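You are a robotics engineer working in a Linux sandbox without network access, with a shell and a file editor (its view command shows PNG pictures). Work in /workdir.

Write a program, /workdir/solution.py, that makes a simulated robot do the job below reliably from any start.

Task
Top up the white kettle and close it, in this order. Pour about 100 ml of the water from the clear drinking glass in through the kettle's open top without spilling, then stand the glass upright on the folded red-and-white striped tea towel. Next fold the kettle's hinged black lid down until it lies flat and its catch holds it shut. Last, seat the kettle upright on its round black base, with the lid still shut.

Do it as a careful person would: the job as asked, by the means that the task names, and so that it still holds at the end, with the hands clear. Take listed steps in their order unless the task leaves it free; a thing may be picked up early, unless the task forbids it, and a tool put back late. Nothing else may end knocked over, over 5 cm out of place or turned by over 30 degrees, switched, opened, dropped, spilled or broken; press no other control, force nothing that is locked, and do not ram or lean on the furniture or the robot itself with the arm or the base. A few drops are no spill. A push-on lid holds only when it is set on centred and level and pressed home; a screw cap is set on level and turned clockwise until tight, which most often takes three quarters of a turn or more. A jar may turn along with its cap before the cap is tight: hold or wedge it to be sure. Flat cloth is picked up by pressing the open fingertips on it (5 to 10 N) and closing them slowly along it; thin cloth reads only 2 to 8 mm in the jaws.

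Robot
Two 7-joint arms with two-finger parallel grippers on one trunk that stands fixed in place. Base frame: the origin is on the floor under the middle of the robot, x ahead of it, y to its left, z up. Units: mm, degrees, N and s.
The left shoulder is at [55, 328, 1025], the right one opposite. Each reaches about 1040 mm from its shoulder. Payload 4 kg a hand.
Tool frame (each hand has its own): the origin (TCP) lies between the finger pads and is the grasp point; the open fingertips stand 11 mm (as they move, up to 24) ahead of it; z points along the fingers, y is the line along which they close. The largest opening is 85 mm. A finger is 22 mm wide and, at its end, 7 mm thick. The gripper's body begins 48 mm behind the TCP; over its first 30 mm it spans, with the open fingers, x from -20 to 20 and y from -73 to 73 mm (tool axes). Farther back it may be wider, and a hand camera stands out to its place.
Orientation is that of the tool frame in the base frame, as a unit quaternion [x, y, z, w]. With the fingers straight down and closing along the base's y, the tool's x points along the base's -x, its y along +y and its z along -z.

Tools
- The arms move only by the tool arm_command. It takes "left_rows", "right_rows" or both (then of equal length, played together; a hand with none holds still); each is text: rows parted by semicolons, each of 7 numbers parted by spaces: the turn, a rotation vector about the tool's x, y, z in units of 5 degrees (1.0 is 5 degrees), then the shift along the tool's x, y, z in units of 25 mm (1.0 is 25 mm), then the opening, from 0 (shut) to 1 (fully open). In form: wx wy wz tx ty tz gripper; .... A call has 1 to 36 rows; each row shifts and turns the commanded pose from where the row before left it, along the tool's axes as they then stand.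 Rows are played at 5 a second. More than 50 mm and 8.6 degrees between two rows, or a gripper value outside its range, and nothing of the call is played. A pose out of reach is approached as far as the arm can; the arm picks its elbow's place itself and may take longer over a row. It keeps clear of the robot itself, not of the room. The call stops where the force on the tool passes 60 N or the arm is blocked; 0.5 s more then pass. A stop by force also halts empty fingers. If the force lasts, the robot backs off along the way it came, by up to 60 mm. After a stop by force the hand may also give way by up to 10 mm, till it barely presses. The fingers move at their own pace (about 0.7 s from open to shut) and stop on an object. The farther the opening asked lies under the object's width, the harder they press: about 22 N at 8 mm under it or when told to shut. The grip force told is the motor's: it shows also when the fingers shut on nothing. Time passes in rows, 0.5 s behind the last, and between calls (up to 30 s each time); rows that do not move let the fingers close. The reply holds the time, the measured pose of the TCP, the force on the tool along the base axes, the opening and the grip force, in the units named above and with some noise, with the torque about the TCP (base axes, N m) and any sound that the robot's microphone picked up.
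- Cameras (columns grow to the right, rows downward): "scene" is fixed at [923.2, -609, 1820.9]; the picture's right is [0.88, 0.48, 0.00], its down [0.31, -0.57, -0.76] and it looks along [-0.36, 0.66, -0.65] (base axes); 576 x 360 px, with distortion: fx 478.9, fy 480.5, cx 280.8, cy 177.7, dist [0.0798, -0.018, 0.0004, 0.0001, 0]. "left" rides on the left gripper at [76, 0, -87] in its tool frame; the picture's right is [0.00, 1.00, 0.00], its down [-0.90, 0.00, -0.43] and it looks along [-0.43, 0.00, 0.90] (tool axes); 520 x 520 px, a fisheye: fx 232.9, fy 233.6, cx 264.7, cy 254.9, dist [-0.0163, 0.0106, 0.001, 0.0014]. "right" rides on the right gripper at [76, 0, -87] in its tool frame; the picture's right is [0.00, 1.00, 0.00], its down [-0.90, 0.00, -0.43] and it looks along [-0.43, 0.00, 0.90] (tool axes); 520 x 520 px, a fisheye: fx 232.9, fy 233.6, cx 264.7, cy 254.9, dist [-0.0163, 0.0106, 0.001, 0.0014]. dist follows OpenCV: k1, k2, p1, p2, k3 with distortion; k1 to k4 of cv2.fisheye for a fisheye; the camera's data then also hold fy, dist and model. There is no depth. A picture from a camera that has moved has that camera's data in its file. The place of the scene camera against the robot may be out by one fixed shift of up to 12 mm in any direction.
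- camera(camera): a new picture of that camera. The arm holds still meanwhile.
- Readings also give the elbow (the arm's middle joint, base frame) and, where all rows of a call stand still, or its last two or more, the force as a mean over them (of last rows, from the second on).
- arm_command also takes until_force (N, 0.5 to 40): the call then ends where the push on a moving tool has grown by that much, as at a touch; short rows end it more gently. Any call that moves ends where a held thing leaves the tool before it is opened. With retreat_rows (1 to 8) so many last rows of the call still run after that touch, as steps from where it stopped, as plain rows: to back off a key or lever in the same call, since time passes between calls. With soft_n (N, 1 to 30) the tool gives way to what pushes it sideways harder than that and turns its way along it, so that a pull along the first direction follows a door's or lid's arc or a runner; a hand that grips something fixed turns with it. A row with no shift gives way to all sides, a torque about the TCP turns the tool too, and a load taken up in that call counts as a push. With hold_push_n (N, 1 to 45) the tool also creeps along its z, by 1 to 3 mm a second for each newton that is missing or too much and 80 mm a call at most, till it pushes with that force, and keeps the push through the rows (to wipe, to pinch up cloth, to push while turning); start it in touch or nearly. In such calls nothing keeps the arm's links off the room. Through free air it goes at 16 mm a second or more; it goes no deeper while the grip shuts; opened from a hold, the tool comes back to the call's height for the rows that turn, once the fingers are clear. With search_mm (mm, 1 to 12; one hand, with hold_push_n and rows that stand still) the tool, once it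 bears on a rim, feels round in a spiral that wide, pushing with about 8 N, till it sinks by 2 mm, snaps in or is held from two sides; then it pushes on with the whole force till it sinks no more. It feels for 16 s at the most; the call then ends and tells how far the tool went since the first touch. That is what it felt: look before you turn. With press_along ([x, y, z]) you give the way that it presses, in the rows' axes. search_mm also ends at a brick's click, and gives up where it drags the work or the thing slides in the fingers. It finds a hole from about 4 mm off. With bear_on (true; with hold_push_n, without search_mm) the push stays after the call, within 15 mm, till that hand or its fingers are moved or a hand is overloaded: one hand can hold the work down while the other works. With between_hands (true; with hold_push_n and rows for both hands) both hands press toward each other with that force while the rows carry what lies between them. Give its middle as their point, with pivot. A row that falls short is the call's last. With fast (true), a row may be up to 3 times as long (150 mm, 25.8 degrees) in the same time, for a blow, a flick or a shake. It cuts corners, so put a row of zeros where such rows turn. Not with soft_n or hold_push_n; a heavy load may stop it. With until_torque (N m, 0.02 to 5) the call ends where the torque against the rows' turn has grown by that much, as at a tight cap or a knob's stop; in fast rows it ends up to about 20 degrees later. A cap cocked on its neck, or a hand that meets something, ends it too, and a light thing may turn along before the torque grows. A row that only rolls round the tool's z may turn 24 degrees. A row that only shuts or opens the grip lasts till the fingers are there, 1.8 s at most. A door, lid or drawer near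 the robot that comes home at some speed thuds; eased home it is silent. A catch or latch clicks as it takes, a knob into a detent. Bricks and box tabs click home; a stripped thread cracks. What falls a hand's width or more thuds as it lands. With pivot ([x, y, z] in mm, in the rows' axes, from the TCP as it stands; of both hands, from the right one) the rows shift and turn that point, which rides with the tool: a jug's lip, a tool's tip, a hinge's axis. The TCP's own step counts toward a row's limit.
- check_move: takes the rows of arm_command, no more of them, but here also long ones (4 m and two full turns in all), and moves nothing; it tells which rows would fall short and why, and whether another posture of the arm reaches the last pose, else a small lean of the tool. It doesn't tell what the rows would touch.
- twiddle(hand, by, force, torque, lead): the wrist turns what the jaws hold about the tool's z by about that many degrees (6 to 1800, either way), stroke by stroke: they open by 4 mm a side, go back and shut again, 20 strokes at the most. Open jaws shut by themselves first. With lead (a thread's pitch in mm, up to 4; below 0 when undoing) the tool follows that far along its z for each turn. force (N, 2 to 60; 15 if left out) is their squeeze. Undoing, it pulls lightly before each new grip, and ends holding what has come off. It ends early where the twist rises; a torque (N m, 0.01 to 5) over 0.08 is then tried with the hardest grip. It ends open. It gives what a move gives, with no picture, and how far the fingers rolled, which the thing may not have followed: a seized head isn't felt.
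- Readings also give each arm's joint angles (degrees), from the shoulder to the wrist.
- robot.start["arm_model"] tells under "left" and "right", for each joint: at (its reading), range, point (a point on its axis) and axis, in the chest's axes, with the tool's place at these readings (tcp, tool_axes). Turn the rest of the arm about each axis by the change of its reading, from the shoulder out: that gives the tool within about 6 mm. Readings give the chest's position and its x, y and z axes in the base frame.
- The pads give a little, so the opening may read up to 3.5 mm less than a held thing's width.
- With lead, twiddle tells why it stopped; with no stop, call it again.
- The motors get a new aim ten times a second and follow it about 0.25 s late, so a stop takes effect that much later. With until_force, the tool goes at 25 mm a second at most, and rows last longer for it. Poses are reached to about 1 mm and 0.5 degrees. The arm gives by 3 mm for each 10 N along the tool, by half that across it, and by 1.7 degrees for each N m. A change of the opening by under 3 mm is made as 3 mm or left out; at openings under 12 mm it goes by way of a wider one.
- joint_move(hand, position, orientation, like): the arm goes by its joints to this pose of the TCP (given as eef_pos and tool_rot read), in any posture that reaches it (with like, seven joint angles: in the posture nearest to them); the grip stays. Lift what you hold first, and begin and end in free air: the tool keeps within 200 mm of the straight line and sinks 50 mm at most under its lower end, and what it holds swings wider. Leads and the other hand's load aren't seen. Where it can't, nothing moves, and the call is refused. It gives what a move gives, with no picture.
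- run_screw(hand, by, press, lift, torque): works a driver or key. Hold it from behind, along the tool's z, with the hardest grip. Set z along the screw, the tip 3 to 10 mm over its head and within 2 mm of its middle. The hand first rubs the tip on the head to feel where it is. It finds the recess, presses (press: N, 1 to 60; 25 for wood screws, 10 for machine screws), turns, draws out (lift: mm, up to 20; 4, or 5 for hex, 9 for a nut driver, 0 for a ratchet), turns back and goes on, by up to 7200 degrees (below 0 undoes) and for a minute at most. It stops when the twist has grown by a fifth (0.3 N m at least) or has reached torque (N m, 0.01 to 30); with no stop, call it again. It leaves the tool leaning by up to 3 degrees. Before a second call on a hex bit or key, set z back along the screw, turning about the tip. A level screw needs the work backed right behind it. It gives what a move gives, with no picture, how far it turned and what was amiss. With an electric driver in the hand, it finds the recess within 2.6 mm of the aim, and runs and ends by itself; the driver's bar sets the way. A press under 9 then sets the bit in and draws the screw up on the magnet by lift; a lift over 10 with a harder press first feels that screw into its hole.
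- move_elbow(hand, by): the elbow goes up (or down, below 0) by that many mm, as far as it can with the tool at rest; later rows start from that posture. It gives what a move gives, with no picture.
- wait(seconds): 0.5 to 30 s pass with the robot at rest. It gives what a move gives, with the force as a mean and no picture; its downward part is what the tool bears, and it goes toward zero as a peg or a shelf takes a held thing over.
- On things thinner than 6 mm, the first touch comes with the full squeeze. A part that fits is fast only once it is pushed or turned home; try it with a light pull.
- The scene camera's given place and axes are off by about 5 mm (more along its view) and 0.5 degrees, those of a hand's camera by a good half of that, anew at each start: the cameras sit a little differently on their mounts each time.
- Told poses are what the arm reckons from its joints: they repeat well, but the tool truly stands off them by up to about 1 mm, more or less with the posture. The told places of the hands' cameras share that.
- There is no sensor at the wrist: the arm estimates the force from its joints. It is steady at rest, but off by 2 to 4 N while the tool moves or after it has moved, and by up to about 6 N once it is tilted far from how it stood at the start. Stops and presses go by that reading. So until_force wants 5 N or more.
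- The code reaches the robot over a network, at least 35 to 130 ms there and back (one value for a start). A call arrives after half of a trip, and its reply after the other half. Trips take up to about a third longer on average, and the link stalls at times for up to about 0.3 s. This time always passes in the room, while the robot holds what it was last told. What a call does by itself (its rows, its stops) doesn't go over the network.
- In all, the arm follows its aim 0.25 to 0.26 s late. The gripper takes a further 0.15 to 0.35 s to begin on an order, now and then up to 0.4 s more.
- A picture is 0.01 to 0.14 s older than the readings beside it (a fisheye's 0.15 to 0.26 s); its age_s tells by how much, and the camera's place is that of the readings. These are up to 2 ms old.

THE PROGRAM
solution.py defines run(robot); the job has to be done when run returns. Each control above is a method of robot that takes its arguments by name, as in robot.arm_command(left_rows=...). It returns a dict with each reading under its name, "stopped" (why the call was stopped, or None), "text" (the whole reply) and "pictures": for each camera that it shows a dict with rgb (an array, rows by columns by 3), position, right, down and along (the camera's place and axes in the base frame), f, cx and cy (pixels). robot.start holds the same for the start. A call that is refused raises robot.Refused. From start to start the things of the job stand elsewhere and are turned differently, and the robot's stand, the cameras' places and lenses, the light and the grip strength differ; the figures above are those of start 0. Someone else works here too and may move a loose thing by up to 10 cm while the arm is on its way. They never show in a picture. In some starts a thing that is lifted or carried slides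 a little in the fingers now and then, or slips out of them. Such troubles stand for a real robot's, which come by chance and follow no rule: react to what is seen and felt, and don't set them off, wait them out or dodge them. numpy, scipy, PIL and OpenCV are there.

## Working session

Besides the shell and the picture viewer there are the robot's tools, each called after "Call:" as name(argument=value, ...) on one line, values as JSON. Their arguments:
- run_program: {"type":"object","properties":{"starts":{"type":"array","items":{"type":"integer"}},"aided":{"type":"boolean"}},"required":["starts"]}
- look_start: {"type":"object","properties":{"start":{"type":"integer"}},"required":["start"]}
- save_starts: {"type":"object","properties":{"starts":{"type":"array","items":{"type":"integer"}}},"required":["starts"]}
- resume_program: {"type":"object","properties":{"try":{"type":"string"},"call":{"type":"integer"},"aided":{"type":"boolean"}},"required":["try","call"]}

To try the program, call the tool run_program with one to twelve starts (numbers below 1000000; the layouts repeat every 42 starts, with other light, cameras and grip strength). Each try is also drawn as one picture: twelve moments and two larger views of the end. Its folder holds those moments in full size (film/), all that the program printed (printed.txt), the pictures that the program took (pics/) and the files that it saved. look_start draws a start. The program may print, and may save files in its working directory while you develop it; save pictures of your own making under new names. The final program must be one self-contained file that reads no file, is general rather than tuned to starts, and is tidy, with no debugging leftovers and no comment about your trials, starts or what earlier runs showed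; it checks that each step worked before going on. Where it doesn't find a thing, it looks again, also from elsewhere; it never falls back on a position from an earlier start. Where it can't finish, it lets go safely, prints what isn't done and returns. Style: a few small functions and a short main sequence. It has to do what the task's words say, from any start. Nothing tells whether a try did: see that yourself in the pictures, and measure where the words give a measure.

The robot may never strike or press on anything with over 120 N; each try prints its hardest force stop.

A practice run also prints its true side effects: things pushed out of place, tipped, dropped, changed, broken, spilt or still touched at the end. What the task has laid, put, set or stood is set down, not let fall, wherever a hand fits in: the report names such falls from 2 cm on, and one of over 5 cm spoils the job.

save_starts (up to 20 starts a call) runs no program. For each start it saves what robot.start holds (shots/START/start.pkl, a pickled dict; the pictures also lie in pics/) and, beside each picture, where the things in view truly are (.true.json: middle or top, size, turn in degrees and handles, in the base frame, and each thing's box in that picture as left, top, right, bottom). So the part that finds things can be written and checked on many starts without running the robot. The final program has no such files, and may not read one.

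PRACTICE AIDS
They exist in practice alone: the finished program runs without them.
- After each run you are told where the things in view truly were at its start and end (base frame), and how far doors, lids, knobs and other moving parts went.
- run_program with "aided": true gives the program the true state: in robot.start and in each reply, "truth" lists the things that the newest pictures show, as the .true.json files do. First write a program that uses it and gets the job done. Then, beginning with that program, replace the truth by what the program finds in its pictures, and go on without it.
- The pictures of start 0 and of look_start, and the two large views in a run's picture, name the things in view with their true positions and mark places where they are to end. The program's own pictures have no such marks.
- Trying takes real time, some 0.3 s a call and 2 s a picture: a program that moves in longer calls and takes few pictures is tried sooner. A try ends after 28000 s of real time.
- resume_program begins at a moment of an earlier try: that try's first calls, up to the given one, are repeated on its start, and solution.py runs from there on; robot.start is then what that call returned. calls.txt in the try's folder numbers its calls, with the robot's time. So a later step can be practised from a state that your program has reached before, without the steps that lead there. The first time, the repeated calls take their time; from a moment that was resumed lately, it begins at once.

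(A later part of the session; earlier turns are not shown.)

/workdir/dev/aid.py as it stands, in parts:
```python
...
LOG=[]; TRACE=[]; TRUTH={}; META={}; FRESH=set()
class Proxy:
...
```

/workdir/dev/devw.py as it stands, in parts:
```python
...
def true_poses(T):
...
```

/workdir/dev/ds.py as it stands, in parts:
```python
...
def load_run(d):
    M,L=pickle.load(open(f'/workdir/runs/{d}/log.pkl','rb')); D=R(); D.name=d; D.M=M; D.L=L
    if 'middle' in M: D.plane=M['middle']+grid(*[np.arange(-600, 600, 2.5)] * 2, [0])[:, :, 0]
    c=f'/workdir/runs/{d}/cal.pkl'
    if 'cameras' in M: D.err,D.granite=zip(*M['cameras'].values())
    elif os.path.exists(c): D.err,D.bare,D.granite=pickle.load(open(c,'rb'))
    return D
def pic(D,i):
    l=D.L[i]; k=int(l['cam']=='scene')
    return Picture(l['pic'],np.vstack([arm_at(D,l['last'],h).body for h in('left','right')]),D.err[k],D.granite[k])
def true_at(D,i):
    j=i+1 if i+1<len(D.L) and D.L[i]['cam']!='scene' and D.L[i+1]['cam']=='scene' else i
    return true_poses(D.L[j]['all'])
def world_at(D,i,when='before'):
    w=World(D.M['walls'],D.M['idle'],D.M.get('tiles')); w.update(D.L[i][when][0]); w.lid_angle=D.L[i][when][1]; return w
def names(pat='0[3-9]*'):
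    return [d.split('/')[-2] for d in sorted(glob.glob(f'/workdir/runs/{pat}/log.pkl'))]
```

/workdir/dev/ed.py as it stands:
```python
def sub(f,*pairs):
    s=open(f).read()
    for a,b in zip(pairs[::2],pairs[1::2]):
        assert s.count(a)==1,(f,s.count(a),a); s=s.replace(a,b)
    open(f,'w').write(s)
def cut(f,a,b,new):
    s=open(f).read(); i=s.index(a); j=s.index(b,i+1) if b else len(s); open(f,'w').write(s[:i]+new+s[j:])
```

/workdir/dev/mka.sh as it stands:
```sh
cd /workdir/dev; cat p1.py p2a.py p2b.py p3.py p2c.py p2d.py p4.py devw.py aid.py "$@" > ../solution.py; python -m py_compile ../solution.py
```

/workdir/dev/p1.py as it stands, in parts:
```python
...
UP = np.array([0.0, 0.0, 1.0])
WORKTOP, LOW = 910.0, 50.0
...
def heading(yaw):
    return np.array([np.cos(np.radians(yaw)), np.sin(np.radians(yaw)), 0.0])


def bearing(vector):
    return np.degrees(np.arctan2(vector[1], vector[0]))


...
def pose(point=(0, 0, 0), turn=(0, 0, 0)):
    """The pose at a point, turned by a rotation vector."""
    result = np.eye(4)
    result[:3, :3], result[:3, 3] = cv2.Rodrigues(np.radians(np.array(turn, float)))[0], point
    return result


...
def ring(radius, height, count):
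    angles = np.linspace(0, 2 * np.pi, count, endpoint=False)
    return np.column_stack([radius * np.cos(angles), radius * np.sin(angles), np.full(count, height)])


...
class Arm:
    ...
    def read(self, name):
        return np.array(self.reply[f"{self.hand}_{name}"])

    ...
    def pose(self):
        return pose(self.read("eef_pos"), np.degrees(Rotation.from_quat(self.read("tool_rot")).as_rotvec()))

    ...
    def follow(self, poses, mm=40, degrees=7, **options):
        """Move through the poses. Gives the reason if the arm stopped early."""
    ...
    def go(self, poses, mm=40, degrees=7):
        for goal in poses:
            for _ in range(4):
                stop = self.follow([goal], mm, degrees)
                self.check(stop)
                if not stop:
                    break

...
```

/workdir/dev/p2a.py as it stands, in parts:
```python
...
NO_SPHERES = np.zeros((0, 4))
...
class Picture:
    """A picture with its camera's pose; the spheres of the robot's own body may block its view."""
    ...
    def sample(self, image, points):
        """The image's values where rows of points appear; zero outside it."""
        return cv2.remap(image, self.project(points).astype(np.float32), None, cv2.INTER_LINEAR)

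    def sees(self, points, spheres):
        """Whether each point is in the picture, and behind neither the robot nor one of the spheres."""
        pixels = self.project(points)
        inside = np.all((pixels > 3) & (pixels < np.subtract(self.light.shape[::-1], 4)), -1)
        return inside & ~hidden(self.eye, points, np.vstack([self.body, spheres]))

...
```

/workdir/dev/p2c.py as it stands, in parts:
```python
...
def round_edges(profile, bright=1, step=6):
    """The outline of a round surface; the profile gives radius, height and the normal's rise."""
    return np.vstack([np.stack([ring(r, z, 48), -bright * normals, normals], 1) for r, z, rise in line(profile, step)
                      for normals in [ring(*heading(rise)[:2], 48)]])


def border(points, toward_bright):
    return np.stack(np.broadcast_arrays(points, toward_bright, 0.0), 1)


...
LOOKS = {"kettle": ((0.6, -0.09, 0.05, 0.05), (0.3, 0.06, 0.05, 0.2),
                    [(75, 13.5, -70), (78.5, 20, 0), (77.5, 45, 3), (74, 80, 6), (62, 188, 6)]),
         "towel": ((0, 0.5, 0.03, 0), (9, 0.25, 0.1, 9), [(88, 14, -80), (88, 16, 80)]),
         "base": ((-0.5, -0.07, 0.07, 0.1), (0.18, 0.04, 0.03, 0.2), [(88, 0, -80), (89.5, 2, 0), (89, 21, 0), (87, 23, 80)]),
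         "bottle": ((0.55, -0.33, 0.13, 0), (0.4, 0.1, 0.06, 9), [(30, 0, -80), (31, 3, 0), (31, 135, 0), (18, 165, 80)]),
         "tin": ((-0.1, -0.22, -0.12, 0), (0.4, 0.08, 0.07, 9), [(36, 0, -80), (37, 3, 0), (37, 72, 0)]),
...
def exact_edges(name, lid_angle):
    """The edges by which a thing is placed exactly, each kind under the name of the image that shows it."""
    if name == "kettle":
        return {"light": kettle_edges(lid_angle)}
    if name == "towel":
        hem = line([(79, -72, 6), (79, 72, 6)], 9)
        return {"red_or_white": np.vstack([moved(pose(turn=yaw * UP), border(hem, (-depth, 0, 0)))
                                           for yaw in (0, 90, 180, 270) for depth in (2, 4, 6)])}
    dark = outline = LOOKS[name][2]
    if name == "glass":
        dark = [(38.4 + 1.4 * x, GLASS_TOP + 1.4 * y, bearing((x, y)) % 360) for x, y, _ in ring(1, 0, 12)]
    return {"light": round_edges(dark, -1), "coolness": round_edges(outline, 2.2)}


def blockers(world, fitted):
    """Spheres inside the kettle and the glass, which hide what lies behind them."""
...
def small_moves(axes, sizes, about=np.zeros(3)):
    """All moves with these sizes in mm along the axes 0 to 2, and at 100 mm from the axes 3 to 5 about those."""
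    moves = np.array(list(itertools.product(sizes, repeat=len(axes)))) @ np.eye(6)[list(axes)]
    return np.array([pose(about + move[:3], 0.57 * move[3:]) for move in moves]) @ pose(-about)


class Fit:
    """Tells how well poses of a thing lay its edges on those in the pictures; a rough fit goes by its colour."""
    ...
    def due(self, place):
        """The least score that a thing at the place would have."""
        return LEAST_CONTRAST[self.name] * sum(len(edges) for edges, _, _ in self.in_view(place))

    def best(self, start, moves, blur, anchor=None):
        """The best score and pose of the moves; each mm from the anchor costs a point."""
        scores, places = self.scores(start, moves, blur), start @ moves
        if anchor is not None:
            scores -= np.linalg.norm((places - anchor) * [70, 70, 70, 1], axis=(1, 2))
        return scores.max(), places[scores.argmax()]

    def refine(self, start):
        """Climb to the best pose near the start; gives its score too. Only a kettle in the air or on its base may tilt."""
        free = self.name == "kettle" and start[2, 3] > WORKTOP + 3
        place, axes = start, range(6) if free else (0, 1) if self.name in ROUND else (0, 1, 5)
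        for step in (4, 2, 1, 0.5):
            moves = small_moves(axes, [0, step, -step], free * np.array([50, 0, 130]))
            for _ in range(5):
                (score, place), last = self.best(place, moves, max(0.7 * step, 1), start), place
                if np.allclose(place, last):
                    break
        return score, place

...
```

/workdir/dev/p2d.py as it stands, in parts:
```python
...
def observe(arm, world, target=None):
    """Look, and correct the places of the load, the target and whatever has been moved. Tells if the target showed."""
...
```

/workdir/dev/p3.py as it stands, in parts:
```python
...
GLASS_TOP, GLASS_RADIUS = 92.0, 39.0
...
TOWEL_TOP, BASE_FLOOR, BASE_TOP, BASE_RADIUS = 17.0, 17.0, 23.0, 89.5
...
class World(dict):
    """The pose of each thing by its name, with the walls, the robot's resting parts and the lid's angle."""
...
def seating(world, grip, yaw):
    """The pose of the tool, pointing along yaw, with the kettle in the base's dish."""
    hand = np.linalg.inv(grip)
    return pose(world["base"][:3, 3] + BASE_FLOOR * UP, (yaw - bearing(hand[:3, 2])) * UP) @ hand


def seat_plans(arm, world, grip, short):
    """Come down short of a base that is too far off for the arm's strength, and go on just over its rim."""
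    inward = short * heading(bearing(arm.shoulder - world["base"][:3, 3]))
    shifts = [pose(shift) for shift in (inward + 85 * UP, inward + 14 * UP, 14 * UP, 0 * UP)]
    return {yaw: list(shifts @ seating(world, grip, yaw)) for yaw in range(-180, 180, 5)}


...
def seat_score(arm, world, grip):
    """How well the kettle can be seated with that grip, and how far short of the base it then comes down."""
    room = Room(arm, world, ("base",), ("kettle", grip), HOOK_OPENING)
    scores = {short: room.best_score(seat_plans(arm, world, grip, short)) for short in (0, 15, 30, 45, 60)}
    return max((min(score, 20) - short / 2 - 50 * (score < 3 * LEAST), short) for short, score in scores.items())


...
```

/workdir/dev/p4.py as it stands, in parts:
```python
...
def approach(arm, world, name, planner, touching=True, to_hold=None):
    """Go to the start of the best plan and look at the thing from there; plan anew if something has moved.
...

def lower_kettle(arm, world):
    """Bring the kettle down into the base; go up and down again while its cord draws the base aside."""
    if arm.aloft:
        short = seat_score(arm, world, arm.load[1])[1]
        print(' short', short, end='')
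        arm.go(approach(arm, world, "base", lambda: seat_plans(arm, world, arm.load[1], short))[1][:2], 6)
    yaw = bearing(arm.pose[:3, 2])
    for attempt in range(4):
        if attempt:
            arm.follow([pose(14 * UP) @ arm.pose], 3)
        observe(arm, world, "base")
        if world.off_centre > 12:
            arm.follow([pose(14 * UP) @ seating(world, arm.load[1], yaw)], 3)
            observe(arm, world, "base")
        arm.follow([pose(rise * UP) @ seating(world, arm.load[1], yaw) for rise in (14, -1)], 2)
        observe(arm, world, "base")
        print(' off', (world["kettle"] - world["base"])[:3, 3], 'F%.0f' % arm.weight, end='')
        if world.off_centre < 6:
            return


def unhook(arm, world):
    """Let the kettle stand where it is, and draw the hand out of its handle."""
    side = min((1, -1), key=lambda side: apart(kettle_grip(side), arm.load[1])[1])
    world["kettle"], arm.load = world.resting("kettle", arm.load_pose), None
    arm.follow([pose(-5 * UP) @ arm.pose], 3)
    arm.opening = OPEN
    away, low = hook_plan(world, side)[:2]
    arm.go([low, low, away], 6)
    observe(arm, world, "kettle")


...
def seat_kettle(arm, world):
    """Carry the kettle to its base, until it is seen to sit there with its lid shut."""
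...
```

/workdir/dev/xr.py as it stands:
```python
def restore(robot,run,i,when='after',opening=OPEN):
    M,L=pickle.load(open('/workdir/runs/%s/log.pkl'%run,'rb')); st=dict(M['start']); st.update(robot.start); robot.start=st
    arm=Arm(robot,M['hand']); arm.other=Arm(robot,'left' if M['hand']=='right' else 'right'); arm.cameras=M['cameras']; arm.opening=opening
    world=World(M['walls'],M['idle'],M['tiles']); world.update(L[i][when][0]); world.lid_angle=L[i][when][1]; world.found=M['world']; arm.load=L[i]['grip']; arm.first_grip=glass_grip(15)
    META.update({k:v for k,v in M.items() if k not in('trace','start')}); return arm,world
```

View /workdir/dev/v.png

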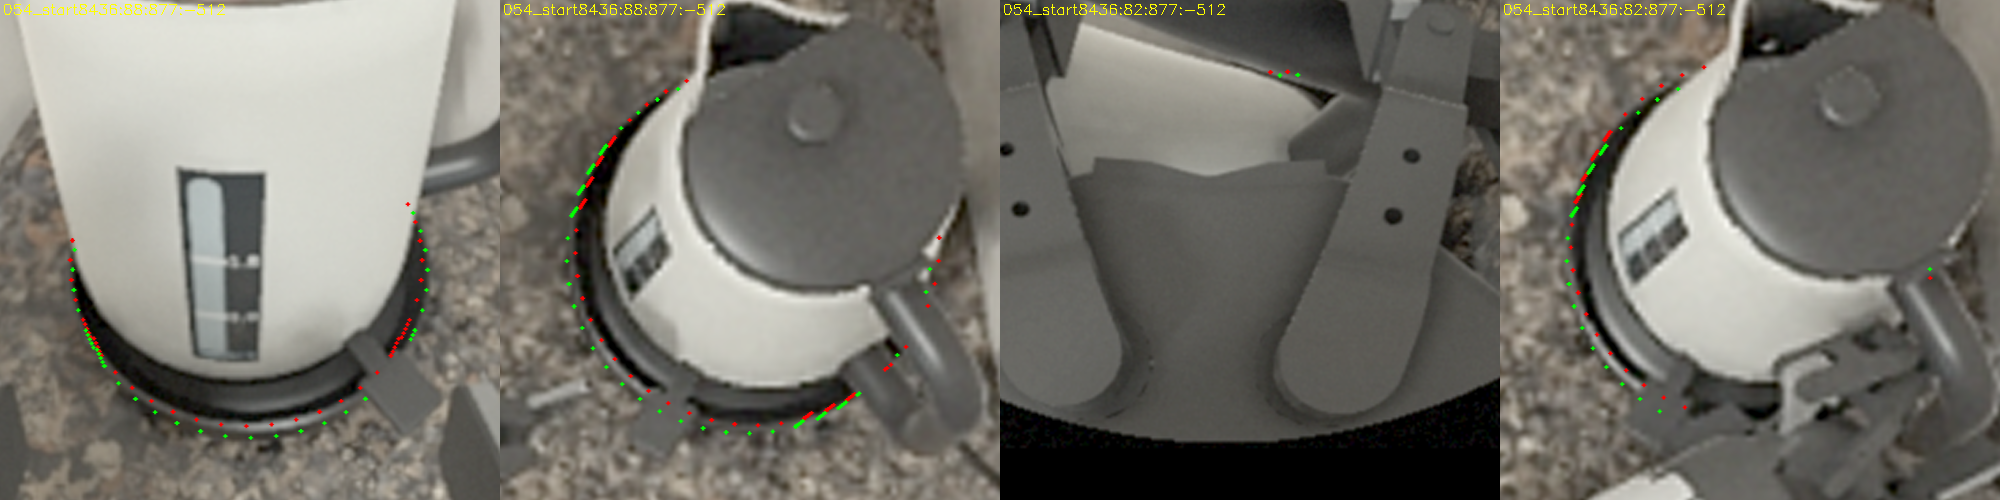

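```bash
cd /workdir/dev; cat > h14.py <<'EOF'
from ds import *
# cache of looks with the kettle over the base and the truth
rows=[]
for d in names('0[34]*'):
    if d[:3] not in('038','039','042','043','044','045'): continue
    D=load_run(d)
    for i,l in enumerate(D.L):
        if l['cam']=='scene' or 'after' not in l or not l['all']: continue
        fresh={t['name'] for k in(i,i+1) for t in D.L[k]['truth'] or []}
        T=true_at(D,i)
        if l['name']=='base' and 'kettle base' in fresh and 'kettle' in T and np.hypot(*(T['kettle']-T['base'])[:2,3])<60:
            w=world_at(D,i,'after'); w.tiles=None; w.own_body=None
            rows.append((d,i,bool(l['load']),[(p.data,p.body,D.err[k],D.granite[k]) for k,p in enumerate([pic(D,i),pic(D,i+1)])],dict(w),T))
for d,i,b in (('054_start8436',88,(877,-512)),('054_start8436',82,(877,-512))):
    D=load_run(d); w=world_at(D,i,'after'); rows.append((d,i,bool(D.L[i]['load']),[(p.data,p.body,D.err[k],D.granite[k]) for k,p in enumerate([pic(D,i),pic(D,i+1)])],dict(w),{'base':pose([*b,WORKTOP])}))
pickle.dump(rows,open('bs.pkl','wb')); print(len(rows),sum(r[2] for r in rows))
# radial profile
prof={}
for d,i,load,pp,w,T in rows:
    for k,a in enumerate(pp):
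        if load and k==0: continue
        p=Picture(*a); near=bearing(p.eye-T['base'][:3,3]); rs=np.arange(70,112,2.)
        P=T['base'][:3,3]+np.array([[r*heading(near+a_)+23*UP for r in rs] for a_ in range(-40,41,5)])
        vis=p.sees(P,NO_SPHERES).all(1)
        if vis.sum()>8: prof.setdefault(k,[]).append([np.mean((p.sample(im,P))[vis],0)-np.mean(p.sample(im,P)[vis][:,-3:]) for im in(p.light,p.coolness)])
np.set_printoptions(precision=2,linewidth=220)
print(rs)
for k in prof:
    a=np.array(prof[k]); print(k,len(a)); print(a[:,0].mean(0)); print(a[:,0].std(0)); print(a[:,1].mean(0)); print(a[:,1].std(0))
EOF
python h14.py
```

```text
247 198
[ 70.  72.  74.  76.  78.  80.  82.  84.  86.  88.  90.  92.  94.  96.  98. 100. 102. 104. 106. 108. 110.]
1 191
[-0.01 -0.1  -0.16 -0.2  -0.22 -0.21 -0.19 -0.15 -0.09 -0.05 -0.04 -0.09 -0.18 -0.25 -0.28 -0.27 -0.22 -0.15 -0.07  0.    0.07]
[0.36 0.31 0.27 0.26 0.25 0.24 0.23 0.22 0.21 0.21 0.22 0.23 0.24 0.23 0.22 0.18 0.13 0.08 0.04 0.01 0.04]
[ 0.26  0.26  0.27  0.28  0.29  0.29  0.29  0.29  0.28  0.27  0.25  0.23  0.2   0.17  0.14  0.11  0.08  0.05  0.02 -0.   -0.02]
[0.09 0.09 0.09 0.09 0.09 0.09 0.09 0.09 0.08 0.08 0.07 0.07 0.06 0.05 0.04 0.04 0.03 0.02 0.01 0.   0.01]
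0 49
[ 0.45  0.29  0.05 -0.23 -0.46 -0.65 -0.77 -0.83 -0.79 -0.58 -0.44 -0.47 -0.49 -0.42 -0.34 -0.25 -0.18 -0.1  -0.04  0.    0.04]
[0.36 0.47 0.54 0.55 0.46 0.36 0.33 0.3  0.26 0.23 0.19 0.15 0.11 0.09 0.09 0.07 0.06 0.05 0.02 0.01 0.02]
[ 0.3   0.31  0.33  0.35  0.37  0.41  0.44  0.46  0.42  0.35  0.26  0.18  0.1   0.05  0.02  0.01  0.01  0.01  0.01  0.   -0.01]
[0.06 0.06 0.06 0.07 0.08 0.08 0.09 0.09 0.08 0.08 0.08 0.08 0.08 0.07 0.06 0.05 0.04 0.02 0.01 0.   0.01]
```

```bash
cd /workdir/dev; cat > h15.py <<'EOF'
from ds import *
import ds
rows=pickle.load(open('bs.pkl','rb')); old=ds.exact_edges; OUT=LOOKS['base'][2]
def mk(light=1,cool=2.2,inner=None,spk=0):
    def f(name,lid):
        if name!='base': return old(name,lid)
        e={}
        if light: e['light']=round_edges(OUT,-1)
        if inner: e['light']=np.vstack([e['light'],border(ring(inner[0],inner[1],48),ring(1,0,48))]) if light else border(ring(inner[0],inner[1],48),ring(1,0,48))
        if cool: e['coolness']=round_edges(OUT,cool)
        if spk: e['speckle']=round_edges(OUT,-spk)
        return e
    return f
V={'now':mk(),'cool only':mk(0),'cool4':mk(0,4),'light+cool4':mk(1,4),'inner86':mk(inner=(86,23)),'inner87':mk(inner=(87,23)),'inner85':mk(inner=(85,23)),'inner86 cool4':mk(1,4,(86,23))}
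res={k:[] for k in V}; rng=np.random.default_rng(0)
for d,i,load,pp,w_,T in rows[int(sys.argv[1])::2]:
    ps=[Picture(*a) for a in pp]; w=World(None,None); w.update(w_); w.lid_angle=0
    starts=[pose(7*heading(a+rng.uniform(0,120)))@T['base'] for a in(0,120,240)]
    for k,f in V.items():
        ds.exact_edges=f; fit=Fit(ps,w,'base')
        for s in starts:
            sc,Q=fit.refine(s); res[k].append((load,np.hypot(*(Q-T['base'])[:2,3]),sc,fit.due(Q),d[:3]=='054',np.dot((Q-T['base'])[:3,3],heading(bearing(ps[1].eye-Q[:3,3])))))
pickle.dump(res,open('h15_%s.pkl'%sys.argv[1],'wb'))
EOF
cat > h15b.py <<'EOF'
import pickle,numpy as np
np.set_printoptions(precision=1,suppress=True,linewidth=200)
a,b=(pickle.load(open('/workdir/dev/h15_%d.pkl'%k,'rb')) for k in(0,1))
for k in a:
    o=np.array(a[k]+b[k],float); ok=o[:,2]>9
    print('%-16s'%k,*[('hooked' if l else 'final',np.percentile(o[(o[:,0]==l)&ok,1],[50,75,90,100]),'n',int(((o[:,0]==l)&ok).sum()),'bias %.1f'%o[(o[:,0]==l)&ok,5].mean()) for l in(0,1)],o[o[:,4]==1,1])
EOF
export OMP_NUM_THREADS=1 OPENBLAS_NUM_THREADS=1
time (python h15.py 0 & python h15.py 1; wait); python h15b.py | sed 's/array//g'
```

```text
now              ('final', ([1.8, 2.9, 5.1, 8.8]), 'n', 147, 'bias -0.6') ('hooked', ([ 2.8,  4.2,  6. , 12.6]), 'n', 564, 'bias -0.2') [7.1 3.7 5.9 1.5 1.3 6.1]
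cool only        ('final', ([3. , 4.6, 5.9, 7. ]), 'n', 147, 'bias -1.8') ('hooked', ([7. , 7. , 7. , 7.8]), 'n', 461, 'bias -0.5') [7.  7.  2.3 1.8 0.9 3.5]
cool4            ('final', ([3.2, 5.1, 6.9, 7. ]), 'n', 147, 'bias -0.7') ('hooked', ([7. , 7. , 7. , 7.3]), 'n', 537, 'bias 0.0') [7.  7.  7.  1.6 3.8 3. ]
light+cool4      ('final', ([1.7, 2.8, 4.6, 7.2]), 'n', 147, 'bias -0.3') ('hooked', ([ 3. ,  4.5,  6.6, 12.5]), 'n', 575, 'bias 0.3') [7.1 4.4 5.9 1.5 2.  6.5]
inner86          ('final', ([1.6, 2.6, 3.3, 7. ]), 'n', 147, 'bias 0.6') ('hooked', ([ 2.7,  3.9,  5. , 12.6]), 'n', 568, 'bias -0.5') [7.5 3.3 2.8 1.9 2.  1.5]
inner87          ('final', ([1.6, 2.2, 3.2, 7. ]), 'n', 147, 'bias 0.1') ('hooked', ([ 2.6,  3.9,  5.2, 12.5]), 'n', 570, 'bias -0.8') [6.6 2.9 3.  1.5 1.6 1.5]
inner85          ('final', ([2.2, 2.9, 3.6, 7. ]), 'n', 147, 'bias 1.0') ('hooked', ([ 2.6,  3.9,  5. , 12. ]), 'n', 566, 'bias 0.0') [8.9 3.7 3.4 2.9 2.7 6.5]
inner86 cool4    ('final', ([1.7, 2.6, 3.4, 7. ]), 'n', 147, 'bias 0.8') ('hooked', ([ 2.7,  3.9,  5.4, 12.7]), 'n', 579, 'bias -0.2') [7.9 3.3 3.3 1.9 2.  1.9]
real	0m54.476s
user	1m46.107s
sys	0m0.651s
```

```bash
cd /workdir/dev; python - <<'EOF'
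from ds import *
rows=[]
for d in names('0[34]*'):
    if d[:3] not in('042','043','044'): continue
    D=load_run(d)
    for i,l in enumerate(D.L):
        if l['cam']=='scene' or 'after' not in l or not l['all']: continue
        T=true_at(D,i)
        if l['name']=='base' and 'kettle' in T and np.hypot(*(T['kettle']-T['base'])[:2,3])>150:
            w=world_at(D,i,'after')
            rows.append((d,i,bool(l['load']),[(p.data,p.body,D.err[k],D.granite[k]) for k,p in enumerate([pic(D,i),pic(D,i+1)])],dict(w),T))
pickle.dump(rows,open('bf.pkl','wb')); print(len(rows))
EOF
cat > h16.py <<'EOF'
from ds import *
import ds
old=ds.exact_edges; OUT=LOOKS['base'][2]
def mk(inner=None,n=48):
    def f(name,lid):
        e=old(name,lid)
        if name=='base' and inner: e['light']=np.vstack([e['light'],border(ring(inner[0],inner[1],n),ring(1,0,n))])
        return e
    return f
def best(self, start, moves, blur, anchor=None):
    scores, places = self.scores(start, moves, blur), start @ moves
    if anchor is not None: scores -= ANCH*np.linalg.norm((places - anchor) * [70, 70, 70, 1], axis=(1, 2))
    return scores.max(), places[scores.argmax()]
Fit.best=best
V={'now':(mk(),1),'now .3':(mk(),.3),'87 1':(mk((87,23)),1),'87 .5':(mk((87,23)),.5),'87 .25':(mk((87,23)),.25),'86.5 .4':(mk((86.5,23)),.4),'87 n72 .5':(mk((87,23),72),.5)}
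res={k:[] for k in V}; rng=np.random.default_rng(0)
for free,f_ in((0,'bs.pkl'),(1,'bf.pkl')):
  for d,i,load,pp,w_,T in pickle.load(open(f_,'rb'))[int(sys.argv[1])::2]:
    ps=[Picture(*a) for a in pp]; w=World(None,None); w.update(w_); w.lid_angle=0
    starts=[pose(r*heading(rng.uniform(0,360)))@T['base'] for r in(2,7,7,12)]
    for k,(f,ANCH) in V.items():
        ds.exact_edges=f; fit=Fit(ps,w,'base')
        for j,s in enumerate(starts):
            sc,Q=fit.refine(s); res[k].append((2 if free else load,np.hypot(*(Q-T['base'])[:2,3]),sc,fit.due(Q),j))
pickle.dump(res,open('h15_%s.pkl'%sys.argv[1],'wb'))
EOF
cat > h16b.py <<'EOF'
import pickle,numpy as np
a,b=(pickle.load(open('/workdir/dev/h15_%d.pkl'%k,'rb')) for k in(0,1))
for l,n in enumerate(('final','hooked','free')):
  print(n)
  for k in a:
    o=np.array(a[k]+b[k],float); o=o[o[:,0]==l]; ok=(o[:,2]>9)&(o[:,2]>0.6*o[:,3])
    print('  %-12s'%k,*['%s %d%% '%(np.percentile(o[ok&m,1],[50,90,100]).round(1).tolist(),100*ok[m].mean()) for m in(o[:,4]==0,(o[:,4]==1)|(o[:,4]==2),o[:,4]==3)],'ratio',np.percentile((o[:,2]/o[:,3].clip(1))[ok&(o[:,4]==0)],[2,10,50]).round(1))
EOF
export OMP_NUM_THREADS=1 OPENBLAS_NUM_THREADS=1
time (python h16.py 0 & python h16.py 1; wait); python h16b.py
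```

```text
32
final
  now          [1.6, 3.3, 5.0] 100%  [1.8, 4.0, 7.0] 100%  [1.9, 5.4, 11.9] 100%  ratio [2.  2.4 2.9]
  now .3       [1.7, 4.0, 6.0] 100%  [1.7, 3.8, 7.0] 100%  [1.8, 5.6, 18.0] 100%  ratio [2.2 2.4 3. ]
  87 1         [1.5, 2.8, 4.1] 100%  [1.5, 3.3, 7.0] 100%  [1.6, 3.8, 12.1] 100%  ratio [1.8 2.1 2.9]
  87 .5        [1.5, 3.3, 4.5] 100%  [1.5, 3.2, 7.0] 100%  [1.6, 3.8, 18.7] 100%  ratio [2.  2.2 2.9]
  87 .25       [1.5, 3.3, 4.5] 100%  [1.5, 3.2, 7.0] 100%  [1.6, 3.6, 19.1] 100%  ratio [2.  2.3 2.9]
  86.5 .4      [1.5, 3.0, 4.1] 100%  [1.6, 3.2, 7.0] 100%  [1.6, 3.8, 19.2] 100%  ratio [1.9 2.2 2.8]
  87 n72 .5    [1.5, 3.0, 4.1] 100%  [1.5, 3.2, 7.5] 100%  [1.7, 4.2, 19.1] 100%  ratio [1.9 2.2 2.9]
hooked
  now          [2.0, 3.2, 6.7] 97%  [2.8, 6.3, 12.6] 94%  [2.8, 8.5, 16.0] 91%  ratio [1.5 2.1 2.8]
  now .3       [2.2, 5.1, 10.6] 98%  [2.6, 5.9, 12.6] 97%  [2.7, 6.7, 16.5] 96%  ratio [1.6 2.2 2.9]
  87 1         [2.0, 3.5, 8.1] 97%  [2.7, 5.3, 12.6] 95%  [3.1, 12.9, 18.5] 91%  ratio [1.3 2.  2.6]
  87 .5        [2.2, 4.3, 8.1] 98%  [2.7, 5.0, 12.7] 97%  [2.9, 13.4, 20.7] 97%  ratio [1.4 2.  2.6]
  87 .25       [2.4, 4.6, 8.1] 98%  [2.7, 5.1, 18.5] 98%  [2.9, 13.9, 20.6] 97%  ratio [1.5 2.  2.7]
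  86.5 .4      [2.2, 4.2, 7.5] 97%  [2.7, 4.8, 18.4] 97%  [2.9, 12.8, 19.6] 96%  ratio [1.4 2.  2.6]
  87 n72 .5    [2.4, 4.5, 7.6] 98%  [2.8, 5.0, 17.8] 97%  [3.1, 15.7, 22.6] 95%  ratio [1.3 1.9 2.6]
free
  now          [1.7, 2.4, 2.7] 100%  [1.8, 2.6, 5.6] 100%  [1.7, 3.0, 3.8] 100%  ratio [1.9 2.1 2.9]
  now .3       [1.7, 2.7, 5.4] 100%  [1.6, 2.8, 5.5] 100%  [1.6, 2.7, 3.3] 100%  ratio [1.9 2.1 3. ]
  87 1         [1.5, 2.4, 3.3] 100%  [1.8, 2.7, 3.3] 100%  [1.7, 3.0, 13.5] 100%  ratio [1.5 1.7 2.5]
  87 .5        [1.6, 2.6, 3.6] 100%  [1.8, 2.7, 3.7] 100%  [1.8, 3.0, 13.5] 100%  ratio [1.6 1.7 2.5]
  87 .25       [1.6, 2.7, 3.6] 100%  [1.8, 2.8, 3.7] 100%  [1.9, 3.0, 13.5] 100%  ratio [1.6 1.7 2.5]
  86.5 .4      [1.7, 2.7, 3.6] 100%  [1.8, 2.7, 4.0] 100%  [1.9, 3.1, 14.3] 100%  ratio [1.5 1.7 2.4]
  87 n72 .5    [1.7, 2.6, 3.7] 100%  [1.7, 2.8, 13.2] 100%  [2.1, 12.1, 15.4] 96%  ratio [1.4 1.6 2.3]
real	1m25.934s
user	2m47.334s
sys	0m1.208s
```

```bash
cd /workdir/dev; python - <<'EOF'
s=open('h16.py').read()
s=s.replace("V={'now'","G=small_moves((0,1),np.arange(-24,25,2))\nV0={'now'").replace("res={k:[] for k in V}","""V={'now':(mk(),1,0),'G now .3':(mk(),.3,1.5),'G 87 .3':(mk((87,23)),.3,1.5),'G 87 .5':(mk((87,23)),.5,1.5),'G 87 .3 b2.5':(mk((87,23)),.3,2.5),'G 87 .15':(mk((87,23)),.15,1.5),'G 87 n32 .3':(mk((87,23),32),.3,1.5)}
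res={k:[] for k in V}""").replace("for k,(f,ANCH) in","for k,(f,ANCH,gb) in").replace("sc,Q=fit.refine(s);","sc,Q=fit.refine(fit.best(s,G,gb,s)[1] if gb else s);").replace("(2,7,7,12)","(2,7,12,22)")
open('h17.py','w').write(s)
EOF
export OMP_NUM_THREADS=1 OPENBLAS_NUM_THREADS=1
time (python h17.py 0 & python h17.py 1; wait); python h16b.py
```

```text
final
  now          [1.6, 3.3, 5.0] 100%  [1.9, 4.6, 12.0] 98%  [3.2, 22.0, 23.9] 77%  ratio [2.  2.4 2.9]
  G now .3     [1.7, 5.4, 7.7] 100%  [1.8, 5.6, 9.3] 100%  [1.8, 5.5, 22.1] 100%  ratio [2.1 2.5 3. ]
  G 87 .3      [1.6, 3.3, 8.2] 100%  [1.5, 3.3, 7.0] 100%  [1.5, 3.1, 5.5] 100%  ratio [1.9 2.3 2.9]
  G 87 .5      [1.5, 3.3, 7.7] 100%  [1.5, 3.3, 7.0] 100%  [1.5, 3.1, 4.6] 100%  ratio [1.9 2.3 2.9]
  G 87 .3 b2.5 [1.6, 3.3, 8.4] 100%  [1.5, 3.3, 7.0] 100%  [1.5, 3.1, 5.5] 100%  ratio [1.9 2.3 2.9]
  G 87 .15     [1.6, 3.3, 8.3] 100%  [1.5, 3.3, 8.6] 100%  [1.5, 3.1, 5.5] 100%  ratio [1.9 2.3 2.9]
  G 87 n32 .3  [1.5, 3.3, 8.3] 100%  [1.6, 3.3, 8.1] 100%  [1.7, 3.1, 5.5] 100%  ratio [1.9 2.4 2.9]
hooked
  now          [2.0, 3.2, 6.7] 97%  [2.9, 7.0, 13.4] 92%  [5.9, 22.0, 27.5] 69%  ratio [1.5 2.1 2.8]
  G now .3     [2.3, 4.8, 10.3] 98%  [2.6, 5.9, 13.0] 97%  [2.6, 6.3, 22.8] 95%  ratio [1.7 2.3 2.9]
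  G 87 .3      [2.5, 4.6, 8.1] 98%  [2.8, 5.2, 25.8] 98%  [2.6, 5.1, 25.6] 95%  ratio [1.5 2.  2.7]
  G 87 .5      [2.4, 4.4, 8.1] 98%  [2.7, 5.1, 17.3] 97%  [2.6, 5.4, 25.6] 94%  ratio [1.5 2.  2.7]
  G 87 .3 b2.5 [2.5, 4.7, 8.1] 98%  [2.8, 5.3, 25.8] 98%  [2.8, 5.3, 25.8] 96%  ratio [1.5 2.1 2.7]
  G 87 .15     [2.7, 4.7, 8.1] 98%  [2.8, 5.2, 31.2] 98%  [2.8, 5.1, 37.5] 96%  ratio [1.5 2.1 2.7]
  G 87 n32 .3  [2.5, 4.7, 8.0] 98%  [2.7, 5.4, 18.2] 97%  [2.6, 5.6, 29.5] 96%  ratio [1.5 2.1 2.8]
free
  now          [1.7, 2.4, 2.7] 100%  [1.7, 2.7, 11.7] 100%  [1.7, 2.8, 12.7] 96%  ratio [1.9 2.1 2.9]
  G now .3     [1.6, 2.7, 3.3] 100%  [1.6, 2.8, 3.2] 100%  [1.7, 2.6, 3.1] 100%  ratio [1.9 2.1 3. ]
  G 87 .3      [1.6, 2.7, 3.4] 100%  [1.7, 2.7, 3.7] 100%  [1.7, 2.5, 3.3] 100%  ratio [1.6 1.7 2.5]
  G 87 .5      [1.5, 2.7, 3.4] 100%  [1.6, 2.7, 4.4] 100%  [1.7, 2.5, 3.3] 100%  ratio [1.6 1.7 2.5]
  G 87 .3 b2.5 [1.6, 2.7, 3.4] 100%  [1.7, 2.7, 3.7] 100%  [1.7, 2.5, 3.7] 100%  ratio [1.6 1.7 2.5]
  G 87 .15     [1.6, 2.7, 4.0] 100%  [1.7, 2.8, 3.7] 100%  [1.7, 2.5, 4.0] 100%  ratio [1.6 1.7 2.5]
  G 87 n32 .3  [1.8, 2.6, 3.8] 100%  [1.7, 2.7, 4.0] 100%  [1.7, 2.6, 3.7] 100%  ratio [1.6 1.8 2.6]
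real	1m44.846s
user	3m25.143s
sys	0m0.728s
```

```bash
cd /workdir/dev; python - <<'EOF'
from ed import *
sub('p2c.py','''    dark = outline = LOOKS[name][2]
    if name == "glass":
        dark = [(38.4 + 1.4 * x, GLASS_TOP + 1.4 * y, bearing((x, y)) % 360) for x, y, _ in ring(1, 0, 12)]
    return {"light": round_edges(dark, -1), "coolness": round_edges(outline, 2.2)}
''','''    outline = LOOKS[name][2]
    if name == "glass":
        dark = round_edges([(38.4 + 1.4 * x, GLASS_TOP + 1.4 * y, bearing((x, y)) % 360) for x, y, _ in ring(1, 0, 12)], -1)
    else:
        dark = np.vstack([round_edges(outline, -1), border(ring(87, BASE_TOP, 48), ring(1, 0, 48))])
    return {"light": dark, "coolness": round_edges(outline, 2.2)}
''','''        """The best score and pose of the moves; each mm from the anchor costs a point."""''','''        """The best score and pose of the moves; each mm from the anchor costs a point, or less for the faint base."""''',
'''            scores -= np.linalg.norm((places - anchor) * [70, 70, 70, 1], axis=(1, 2))
''','''            scores -= np.linalg.norm((places - anchor) * [70, 70, 70, 1], axis=(1, 2)) * (0.4 if self.name == "base" else 1)
''','''        free = self.name == "kettle" and start[2, 3] > WORKTOP + 3
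''','''        if self.name == "base":
            start = self.best(start, small_moves((0, 1), np.arange(-24, 25, 2)), 1.5, start)[1]
        free = self.name == "kettle" and start[2, 3] > WORKTOP + 3
''')
EOF
cat xr.py x11.py; python - <<'EOF'
from ds import *
D=load_run('054_start8436')
for i in range(40,62,2): print(i,D.L[i]['n'],D.L[i]['where'][2:-2],D.L[i]['name'])
for n,k,r in D.M['trace']:
    if 176<=n<=205: print(n,k,np.array(r['right_eef_pos']),np.array(r['right_ft_force']),r['right_gripper_width'],r['stopped'])
EOF
```

```text
def restore(robot,run,i,when='after',opening=OPEN):
    M,L=pickle.load(open('/workdir/runs/%s/log.pkl'%run,'rb')); st=dict(M['start']); st.update(robot.start); robot.start=st
    arm=Arm(robot,M['hand']); arm.other=Arm(robot,'left' if M['hand']=='right' else 'right'); arm.cameras=M['cameras']; arm.opening=opening
    world=World(M['walls'],M['idle'],M['tiles']); world.update(L[i][when][0]); world.lid_angle=L[i][when][1]; world.found=M['world']; arm.load=L[i]['grip']; arm.first_grip=glass_grip(15)
    META.update({k:v for k,v in M.items() if k not in('trace','start')}); return arm,world

def run(robot):
    robot=Proxy(robot); M,L=pickle.load(open('/workdir/runs/045_start5419/log.pkl','rb')); i=[k for k,l in enumerate(L) if l['n']==441][0]
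    arm,world=restore(robot,'045_start5419',i,opening=60); arm.tare=-2; arm.taken_from=L[i-2]['after'][0]['kettle']; world.done_with=('glass','towel')
    first=[1]
    def step(arm,world):
        if first and first.pop():
            observe(arm,world); lower_kettle(arm,world); unhook(arm,world)
        seat_kettle(arm,world)
    try: print(attempt(step,arm,world))
    except Exception as e: traceback.print_exc(file=sys.stdout)
    META['trace']=TRACE; META['start']={k:v for k,v in robot.start.items()}; pickle.dump((META,LOG),open('log.pkl','wb'))
40 142 ['inspect', 'approach'] base
42 149 ['carry_kettle', 'hook_kettle', 'inspect', 'approach'] kettle
44 158 ['carry_kettle', 'hook_kettle', 'approach'] kettle
46 167 ['carry_kettle', 'hook_kettle'] None
48 175 ['carry_kettle', 'lower_kettle', 'approach'] base
50 180 ['carry_kettle', 'lower_kettle'] base
52 184 ['carry_kettle', 'lower_kettle'] base
54 188 ['carry_kettle', 'lower_kettle'] base
56 192 ['carry_kettle', 'lower_kettle'] base
58 199 ['carry_kettle', 'unhook'] kettle
60 210 ['inspect', 'approach'] kettle
177 arm_command [ 772.1 -554.4 1133. ] [ -2.8   1.8 -15.5] 61.6 None
178 arm_command [ 770.6 -551.7 1062.8] [ -2.1   2.  -13.6] 61.6 None
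179 wait [ 770.4 -552.2 1063.1] [ -2.6   2.5 -14. ] 61.6 None
182 arm_command [ 772.7 -553.3 1051.6] [-3.5  3.3 -0.8] 69.2 stopped in row 10 (right hand): the held thing left the tool; the commanded pose is now the measured one
183 wait [ 771.4 -554.4 1053.3] [-5.7  1.  -3.5] 61.2 None
186 arm_command [ 772.3 -554.3 1061.1] [ -1.9   2.2 -14.4] 61.2 None
187 wait [ 772.5 -554.2 1061.4] [ -1.6   2.1 -14.2] 61.2 None
190 arm_command [ 771.3 -562.7 1056.7] [ -3.4   2.  -11.6] 61.6 None
191 wait [ 771.3 -562.6 1056.6] [ -4.    0.9 -10.2] 61.6 None
194 arm_command [ 772.1 -561.  1053.3] [-2.7  2.8 -7.3] 61.6 None
195 arm_command [ 776.3 -573.3 1028.9] [-1.8  2.  -0.6] 85.2 None
196 arm_command [ 776.7 -569.7 1034.6] [-1.8  2.2 -1.1] 85.2 None
197 arm_command [ 738.9 -511.9 1045.3] [-1.3  1.2 -0.4] 85.2 None
198 wait [ 738.7 -512.4 1045.5] [-1.3  1.5 -0.4] 85.2 None
201 arm_command [ 738.7 -512.4 1045.5] [-1.1  1.2 -0.4] 85.2 None
202 joint_move [ 688.3 -435.5 1112.1] [-0.7  2.  -1. ] 85.2 None
203 joint_move [ 679.1 -420.  1125.5] [-0.8  2.4 -1. ] 85.2 None
204 joint_move [ 705.9 -411.2 1114.4] [-3.   1.8 -1.7] 85.2 None
205 joint_move [ 732.9 -400.9 1103.3] [-2.2  0.4 -1.8] 85.2 None
```

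```bash
cd /workdir/dev; python - <<'EOF'
from ed import *
cut('p4.py','def lower_kettle(','def unhook(','''def lower_kettle(arm, world):
    """Bring the kettle down into the base, and up and down again while it ends off the middle.

    A cord across the dish draws the base aside, and tilts the kettle so that its foot slides to the high side.
    """
    if arm.aloft:
        short = seat_score(arm, world, arm.load[1])[1]
        print(' short', short, end='')
        arm.go(approach(arm, world, "base", lambda: seat_plans(arm, world, arm.load[1], short))[1][:2], 6)
    yaw, landed = bearing(arm.pose[:3, 2]), arm.taken_from
    for attempt in range(4):
        if attempt:
            arm.follow([pose(26 * UP) @ arm.pose], 3)
        observe(arm, world, "base")
        if world.off_centre > 12:
            arm.follow([pose(14 * UP) @ seating(world, arm.load[1], yaw)], 3)
            observe(arm, world, "base")
        to_low_side = 60 * landed[:3, 2] * [1, 1, 0]
        arm.follow([pose(rise * UP + to_low_side) @ seating(world, arm.load[1], yaw) for rise in (14, -6)], 2)
        observe(arm, world, "base")
        landed = world["kettle"]
        print(' off', (world["kettle"] - world["base"])[:3, 3], landed[:2, 2] * 57, 'F%.0f' % arm.weight, end='')
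        if world.off_centre < 6:
            return


''')
EOF
cat > x12.py <<'EOF'

RES={8436:('054_start8436',48),6300:('053_start6300',None),6336:('053_start6336',None)}
def run(robot):
    robot=Proxy(robot); t=robot.start['time']
    for d in RUNS:
        M,L=pickle.load(open('/workdir/runs/%s/log.pkl'%d,'rb'))
        c=[k for k,l in enumerate(L) if l['cam']!='scene' and abs(l['last']['time']-t)<3 and l.get('load') and np.linalg.norm(np.array(l['last'][M['hand']+'_eef_pos'])-robot.start[M['hand']+'_eef_pos'])<4]
        if c: break
    i=c[0]; robot.start={**L[i]['last'],**robot.start}
    arm,world=restore(robot,d,i,opening=60); arm.tare=arm.weight-15; arm.taken_from=[l for l in L[:i] if 'after' in l and not l['load']][-1]['after'][0]['kettle']; world.done_with=('glass','towel')
    first=[1]
    def step(arm,world):
        if first and first.pop():
            lower_kettle(arm,world); unhook(arm,world)
        seat_kettle(arm,world)
    try: print(attempt(step,arm,world))
    except Exception as e: traceback.print_exc(file=sys.stdout)
    if 'kettle base' in TRUTH:
        W=true_poses(TRUTH); print(' END',(W['kettle']-W['base'])[:3,3],'tilt',W['kettle'][:2,2]*57,'base moved',(W['base']-world.found['base'])[:2,3])
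    META['trace']=TRACE; META['start']={k:v for k,v in robot.start.items()}; pickle.dump((META,LOG),open('log.pkl','wb'))
RUNS=['054_start8436','053_start6300','053_start6336','053_start6308','054_start6310','044_start4236','042_start4208','044_start4235']
EOF
sh mka.sh xr.py x12.py; python - <<'EOF'
from ds import *
for d in ['054_start8436','053_start6300','053_start6336','053_start6308','054_start6310','044_start4236','042_start4208','044_start4235']:
    D=load_run(d); print(d,int(d[-4:])%42,[(i,l['n']) for i,l in enumerate(D.L) if l['cam']!='scene' and l['where'][-4:-2]==['lower_kettle','approach']])
EOF
```

```text
054_start8436 36 [(48, 175)]
053_start6300 0 [(64, 278)]
053_start6336 36 [(50, 186)]
053_start6308 8 [(72, 321)]
054_start6310 10 [(50, 183)]
044_start4236 36 [(46, 178)]
042_start4208 8 [(78, 378)]
044_start4235 35 [(56, 289)]
```

Call:
resume_program(try="054_start8436", call=174, aided=true)

```text
start 8436: the program ran to its end; ended at 345 s after 46 calls; force stops 0; side effects: none; picture: runs/055_start8436/film.png
truly, at the start (base frame, mm): drinking glass middle [387.0, -359.0, 956.0], turned -87.0 degrees; kettle middle [603.0, -590.0, 1008.0], turned -147.0 degrees; folded tea towel middle [574.0, -286.0, 918.0], turned -105.0 degrees; kettle lid middle [585.0, -602.0, 1166.0], turned to 81.8 degrees (shut 0.0, open 82.0); kettle base top [868.0, -479.0, 927.0], turned -137.0 degrees; kettle switch middle [530.0, -522.0, 932.0], turned to 0.0 degrees (shut 0.0, open 14.0); door lever middle [8.0, 660.0, 1021.0], turned to -0.0 degrees (shut 0.0, open 40.0); kettle base middle [868.0, -479.0, 921.0], turned -47.0 degrees
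truly, at the end (base frame, mm): drinking glass middle [573.0, -286.0, 973.0], turned 161.0 degrees; kettle middle [839.0, -518.0, 1027.0], turned -143.0 degrees; folded tea towel middle [574.0, -286.0, 918.0], turned -105.0 degrees; kettle lid middle [857.0, -500.0, 1128.0], turned to -0.0 degrees (shut 0.0, open 82.0); kettle switch middle [767.0, -457.0, 945.0], turned to 0.0 degrees (shut 0.0, open 14.0); kettle base middle [874.0, -502.0, 921.0], turned -51.0 degrees; kettle base cord middle [879.0, -580.0, 958.0]; kettle base plug middle [833.0, -705.0, 1080.0], turned -135.0 degrees; door lever middle [8.0, 660.0, 1021.0], turned to -0.0 degrees (shut 0.0, open 40.0); empty condensed milk tin middle [714.0, -742.0, 951.0], turned 135.0 degrees; washing-up liquid cap middle [629.0, -797.0, 1091.0], turned -135.0 degrees; bottle of washing-up liquid middle [629.0, -797.0, 1002.0], turned -135.0 degrees
truly, parts that move: kettle lid turns from 0 (shut) to 82 (open) degrees: 81.8 at the start, -0 to 81.8 on the way, -0 at the end; kettle switch turns from 0 (shut) to 14 (open) degrees: 0 at the start, 0 to 0 on the way, 0 at the end; door lever turns from 0 (shut) to 40 (open) degrees: -0 at the start, -0 to -0 on the way, -0 at the end; second kitchen unit drawer slides from 0 (shut) to 475 (open) mm: 0 at the start, 0 to 0 on the way, 0 at the end
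 short 0 off [12.3  3.9 21.7] [-4.  1.] F1 ERR6 ba 9 off [-3.3 -0.4 22.8] [-2.7  0.7] F4 final [-3.1 -0.2]True
 END [-4.4  2.8 20. ] tilt [-2.5  0.6] base moved [  5.1 -22.5]
```

Call:
resume_program(try="053_start6336", call=185, aided=true)

```text
start 6336: the program ran to its end; ended at 485 s after 138 calls; force stops 0; side effects: none; picture: runs/056_start6336/film.png
truly, at the start (base frame, mm): drinking glass middle [387.0, -359.0, 956.0], turned -87.0 degrees; kettle middle [603.0, -590.0, 1008.0], turned -147.0 degrees; folded tea towel middle [574.0, -286.0, 918.0], turned -105.0 degrees; kettle lid middle [585.0, -602.0, 1166.0], turned to 81.8 degrees (shut 0.0, open 82.0); kettle base top [868.0, -479.0, 927.0], turned -137.0 degrees; kettle switch middle [530.0, -522.0, 932.0], turned to 0.0 degrees (shut 0.0, open 14.0); door lever middle [8.0, 660.0, 1021.0], turned to -0.0 degrees (shut 0.0, open 40.0); top kitchen unit drawer middle [618.0, -408.0, 787.0], slid to 0.0 (shut 0.0, open 475.0)
truly, at the end (base frame, mm): drinking glass middle [572.0, -285.0, 973.0], turned 158.0 degrees; kettle middle [858.0, -539.0, 1029.0], turned -118.0 degrees; folded tea towel middle [574.0, -286.0, 918.0], turned -105.0 degrees; kettle lid middle [870.0, -514.0, 1130.0], turned to -0.0 degrees (shut 0.0, open 82.0); kettle switch middle [763.0, -515.0, 951.0], turned to 0.0 degrees (shut 0.0, open 14.0); kettle base middle [873.0, -512.0, 921.0], turned -41.0 degrees; kettle base cord middle [875.0, -582.0, 956.0]; kettle base plug middle [833.0, -705.0, 1080.0], turned -135.0 degrees; empty condensed milk tin middle [714.0, -742.0, 951.0], turned 135.0 degrees; door lever middle [8.0, 660.0, 1021.0], turned to -0.0 degrees (shut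 0.0, open 40.0); washing-up liquid cap middle [629.0, -797.0, 1091.0], turned -135.0 degrees; bottle of washing-up liquid middle [629.0, -797.0, 1002.0], turned -135.0 degrees
truly, parts that move: kettle lid turns from 0 (shut) to 82 (open) degrees: 81.8 at the start, -0 to 81.8 on the way, -0 at the end; kettle switch turns from 0 (shut) to 14 (open) degrees: 0 at the start, 0 to 0 on the way, 0 at the end; door lever turns from 0 (shut) to 40 (open) degrees: -0 at the start, -0 to -0 on the way, -0 at the end; top kitchen unit drawer slides from 0 (shut) to 475 (open) mm: 0 at the start, 0 to 0 on the way, 0 at the end; second kitchen unit drawer slides from 0 (shut) to 475 (open) mm: 0 at the start, 0 to 0 on the way, 0 at the end
 short 0 off [ 5.6  4.7 18.3] [-3.  1.] F-0 UNSEEN8 ba off [ 5.5 -6.9 18.6] [-2.4  1.9] F-2 off [ 1.2 -0.8 19.5] [-1.5  0.3] F4 final [10.4 -2. ] seats [20. 20.] arrange [ 0. 15.] lift 14 ERR28 ke 6/3 ERR30 ke 6/3 UNSEEN32 ba off [ 0.8 -1.  19.1] [-4.   1.1] F-2 final [3.2 1.5]True
 END [ 1.7  2.1 21.2] tilt [-0.7  0. ] base moved [  5.8 -31.6]
```

Call:
resume_program(try="053_start6300", call=277, aided=true)

```text
start 6300: the program ran to its end; ended at 440 s after 42 calls; force stops 0; side effects: none; picture: runs/057_start6300/film.png
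truly, at the start (base frame, mm): drinking glass middle [615.0, -91.0, 956.0], turned 109.0 degrees; kettle middle [823.0, 133.0, 1008.0], turned -12.0 degrees; folded tea towel middle [562.0, 224.0, 918.0], turned 54.0 degrees; kettle lid middle [844.0, 129.0, 1166.0], turned to 81.8 degrees (shut 0.0, open 82.0); kettle base top [959.0, 317.0, 927.0], turned -64.0 degrees
truly, at the end (base frame, mm): drinking glass middle [561.0, 221.0, 973.0], turned 140.0 degrees; kettle middle [950.0, 323.0, 1028.0], turned 124.0 degrees; folded tea towel middle [562.0, 224.0, 918.0], turned 53.0 degrees; kettle lid middle [959.0, 297.0, 1129.0], turned to -0.0 degrees (shut 0.0, open 82.0); kettle base cord middle [1019.0, 255.0, 956.0]; kettle base middle [973.0, 299.0, 921.0], turned 23.0 degrees; kettle base plug middle [1088.0, 140.0, 1080.0], turned -90.0 degrees; kettle switch middle [1021.0, 399.0, 959.0], turned to 0.0 degrees (shut 0.0, open 14.0); empty condensed milk tin middle [1030.0, 30.0, 951.0], turned -180.0 degrees; top kitchen unit drawer middle [725.0, 199.0, 787.0], slid to 0.0 (shut 0.0, open 475.0); washing-up liquid cap middle [1008.0, -69.0, 1091.0], turned -90.0 degrees; bottle of washing-up liquid middle [1008.0, -69.0, 1002.0], turned -90.0 degrees
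truly, parts that move: kettle lid turns from 0 (shut) to 82 (open) degrees: 81.8 at the start, -0 to 81.9 on the way, -0 at the end; kettle switch turns from 0 (shut) to 14 (open) degrees: 0 at the start, 0 to 0 on the way, 0 at the end; top kitchen unit drawer slides from 0 (shut) to 475 (open) mm: 0 at the start, 0 to 0 on the way, 0 at the end; second kitchen unit drawer slides from 0 (shut) to 475 (open) mm: 0 at the start, 0 to 0 on the way, 0 at the end
 short 15 UNSEEN0 ba MOVED2 ba 15 ERR2 ke 8/1 ERR6 ke 5/2 off [ 1.9 -0.1 24.1] [-1.9 -0.6] F-1 final [-0.   0.9]True
 END [ 2.  -0.8 20.8] tilt [-3.8 -1.5] base moved [ 15.7 -19.9]
```

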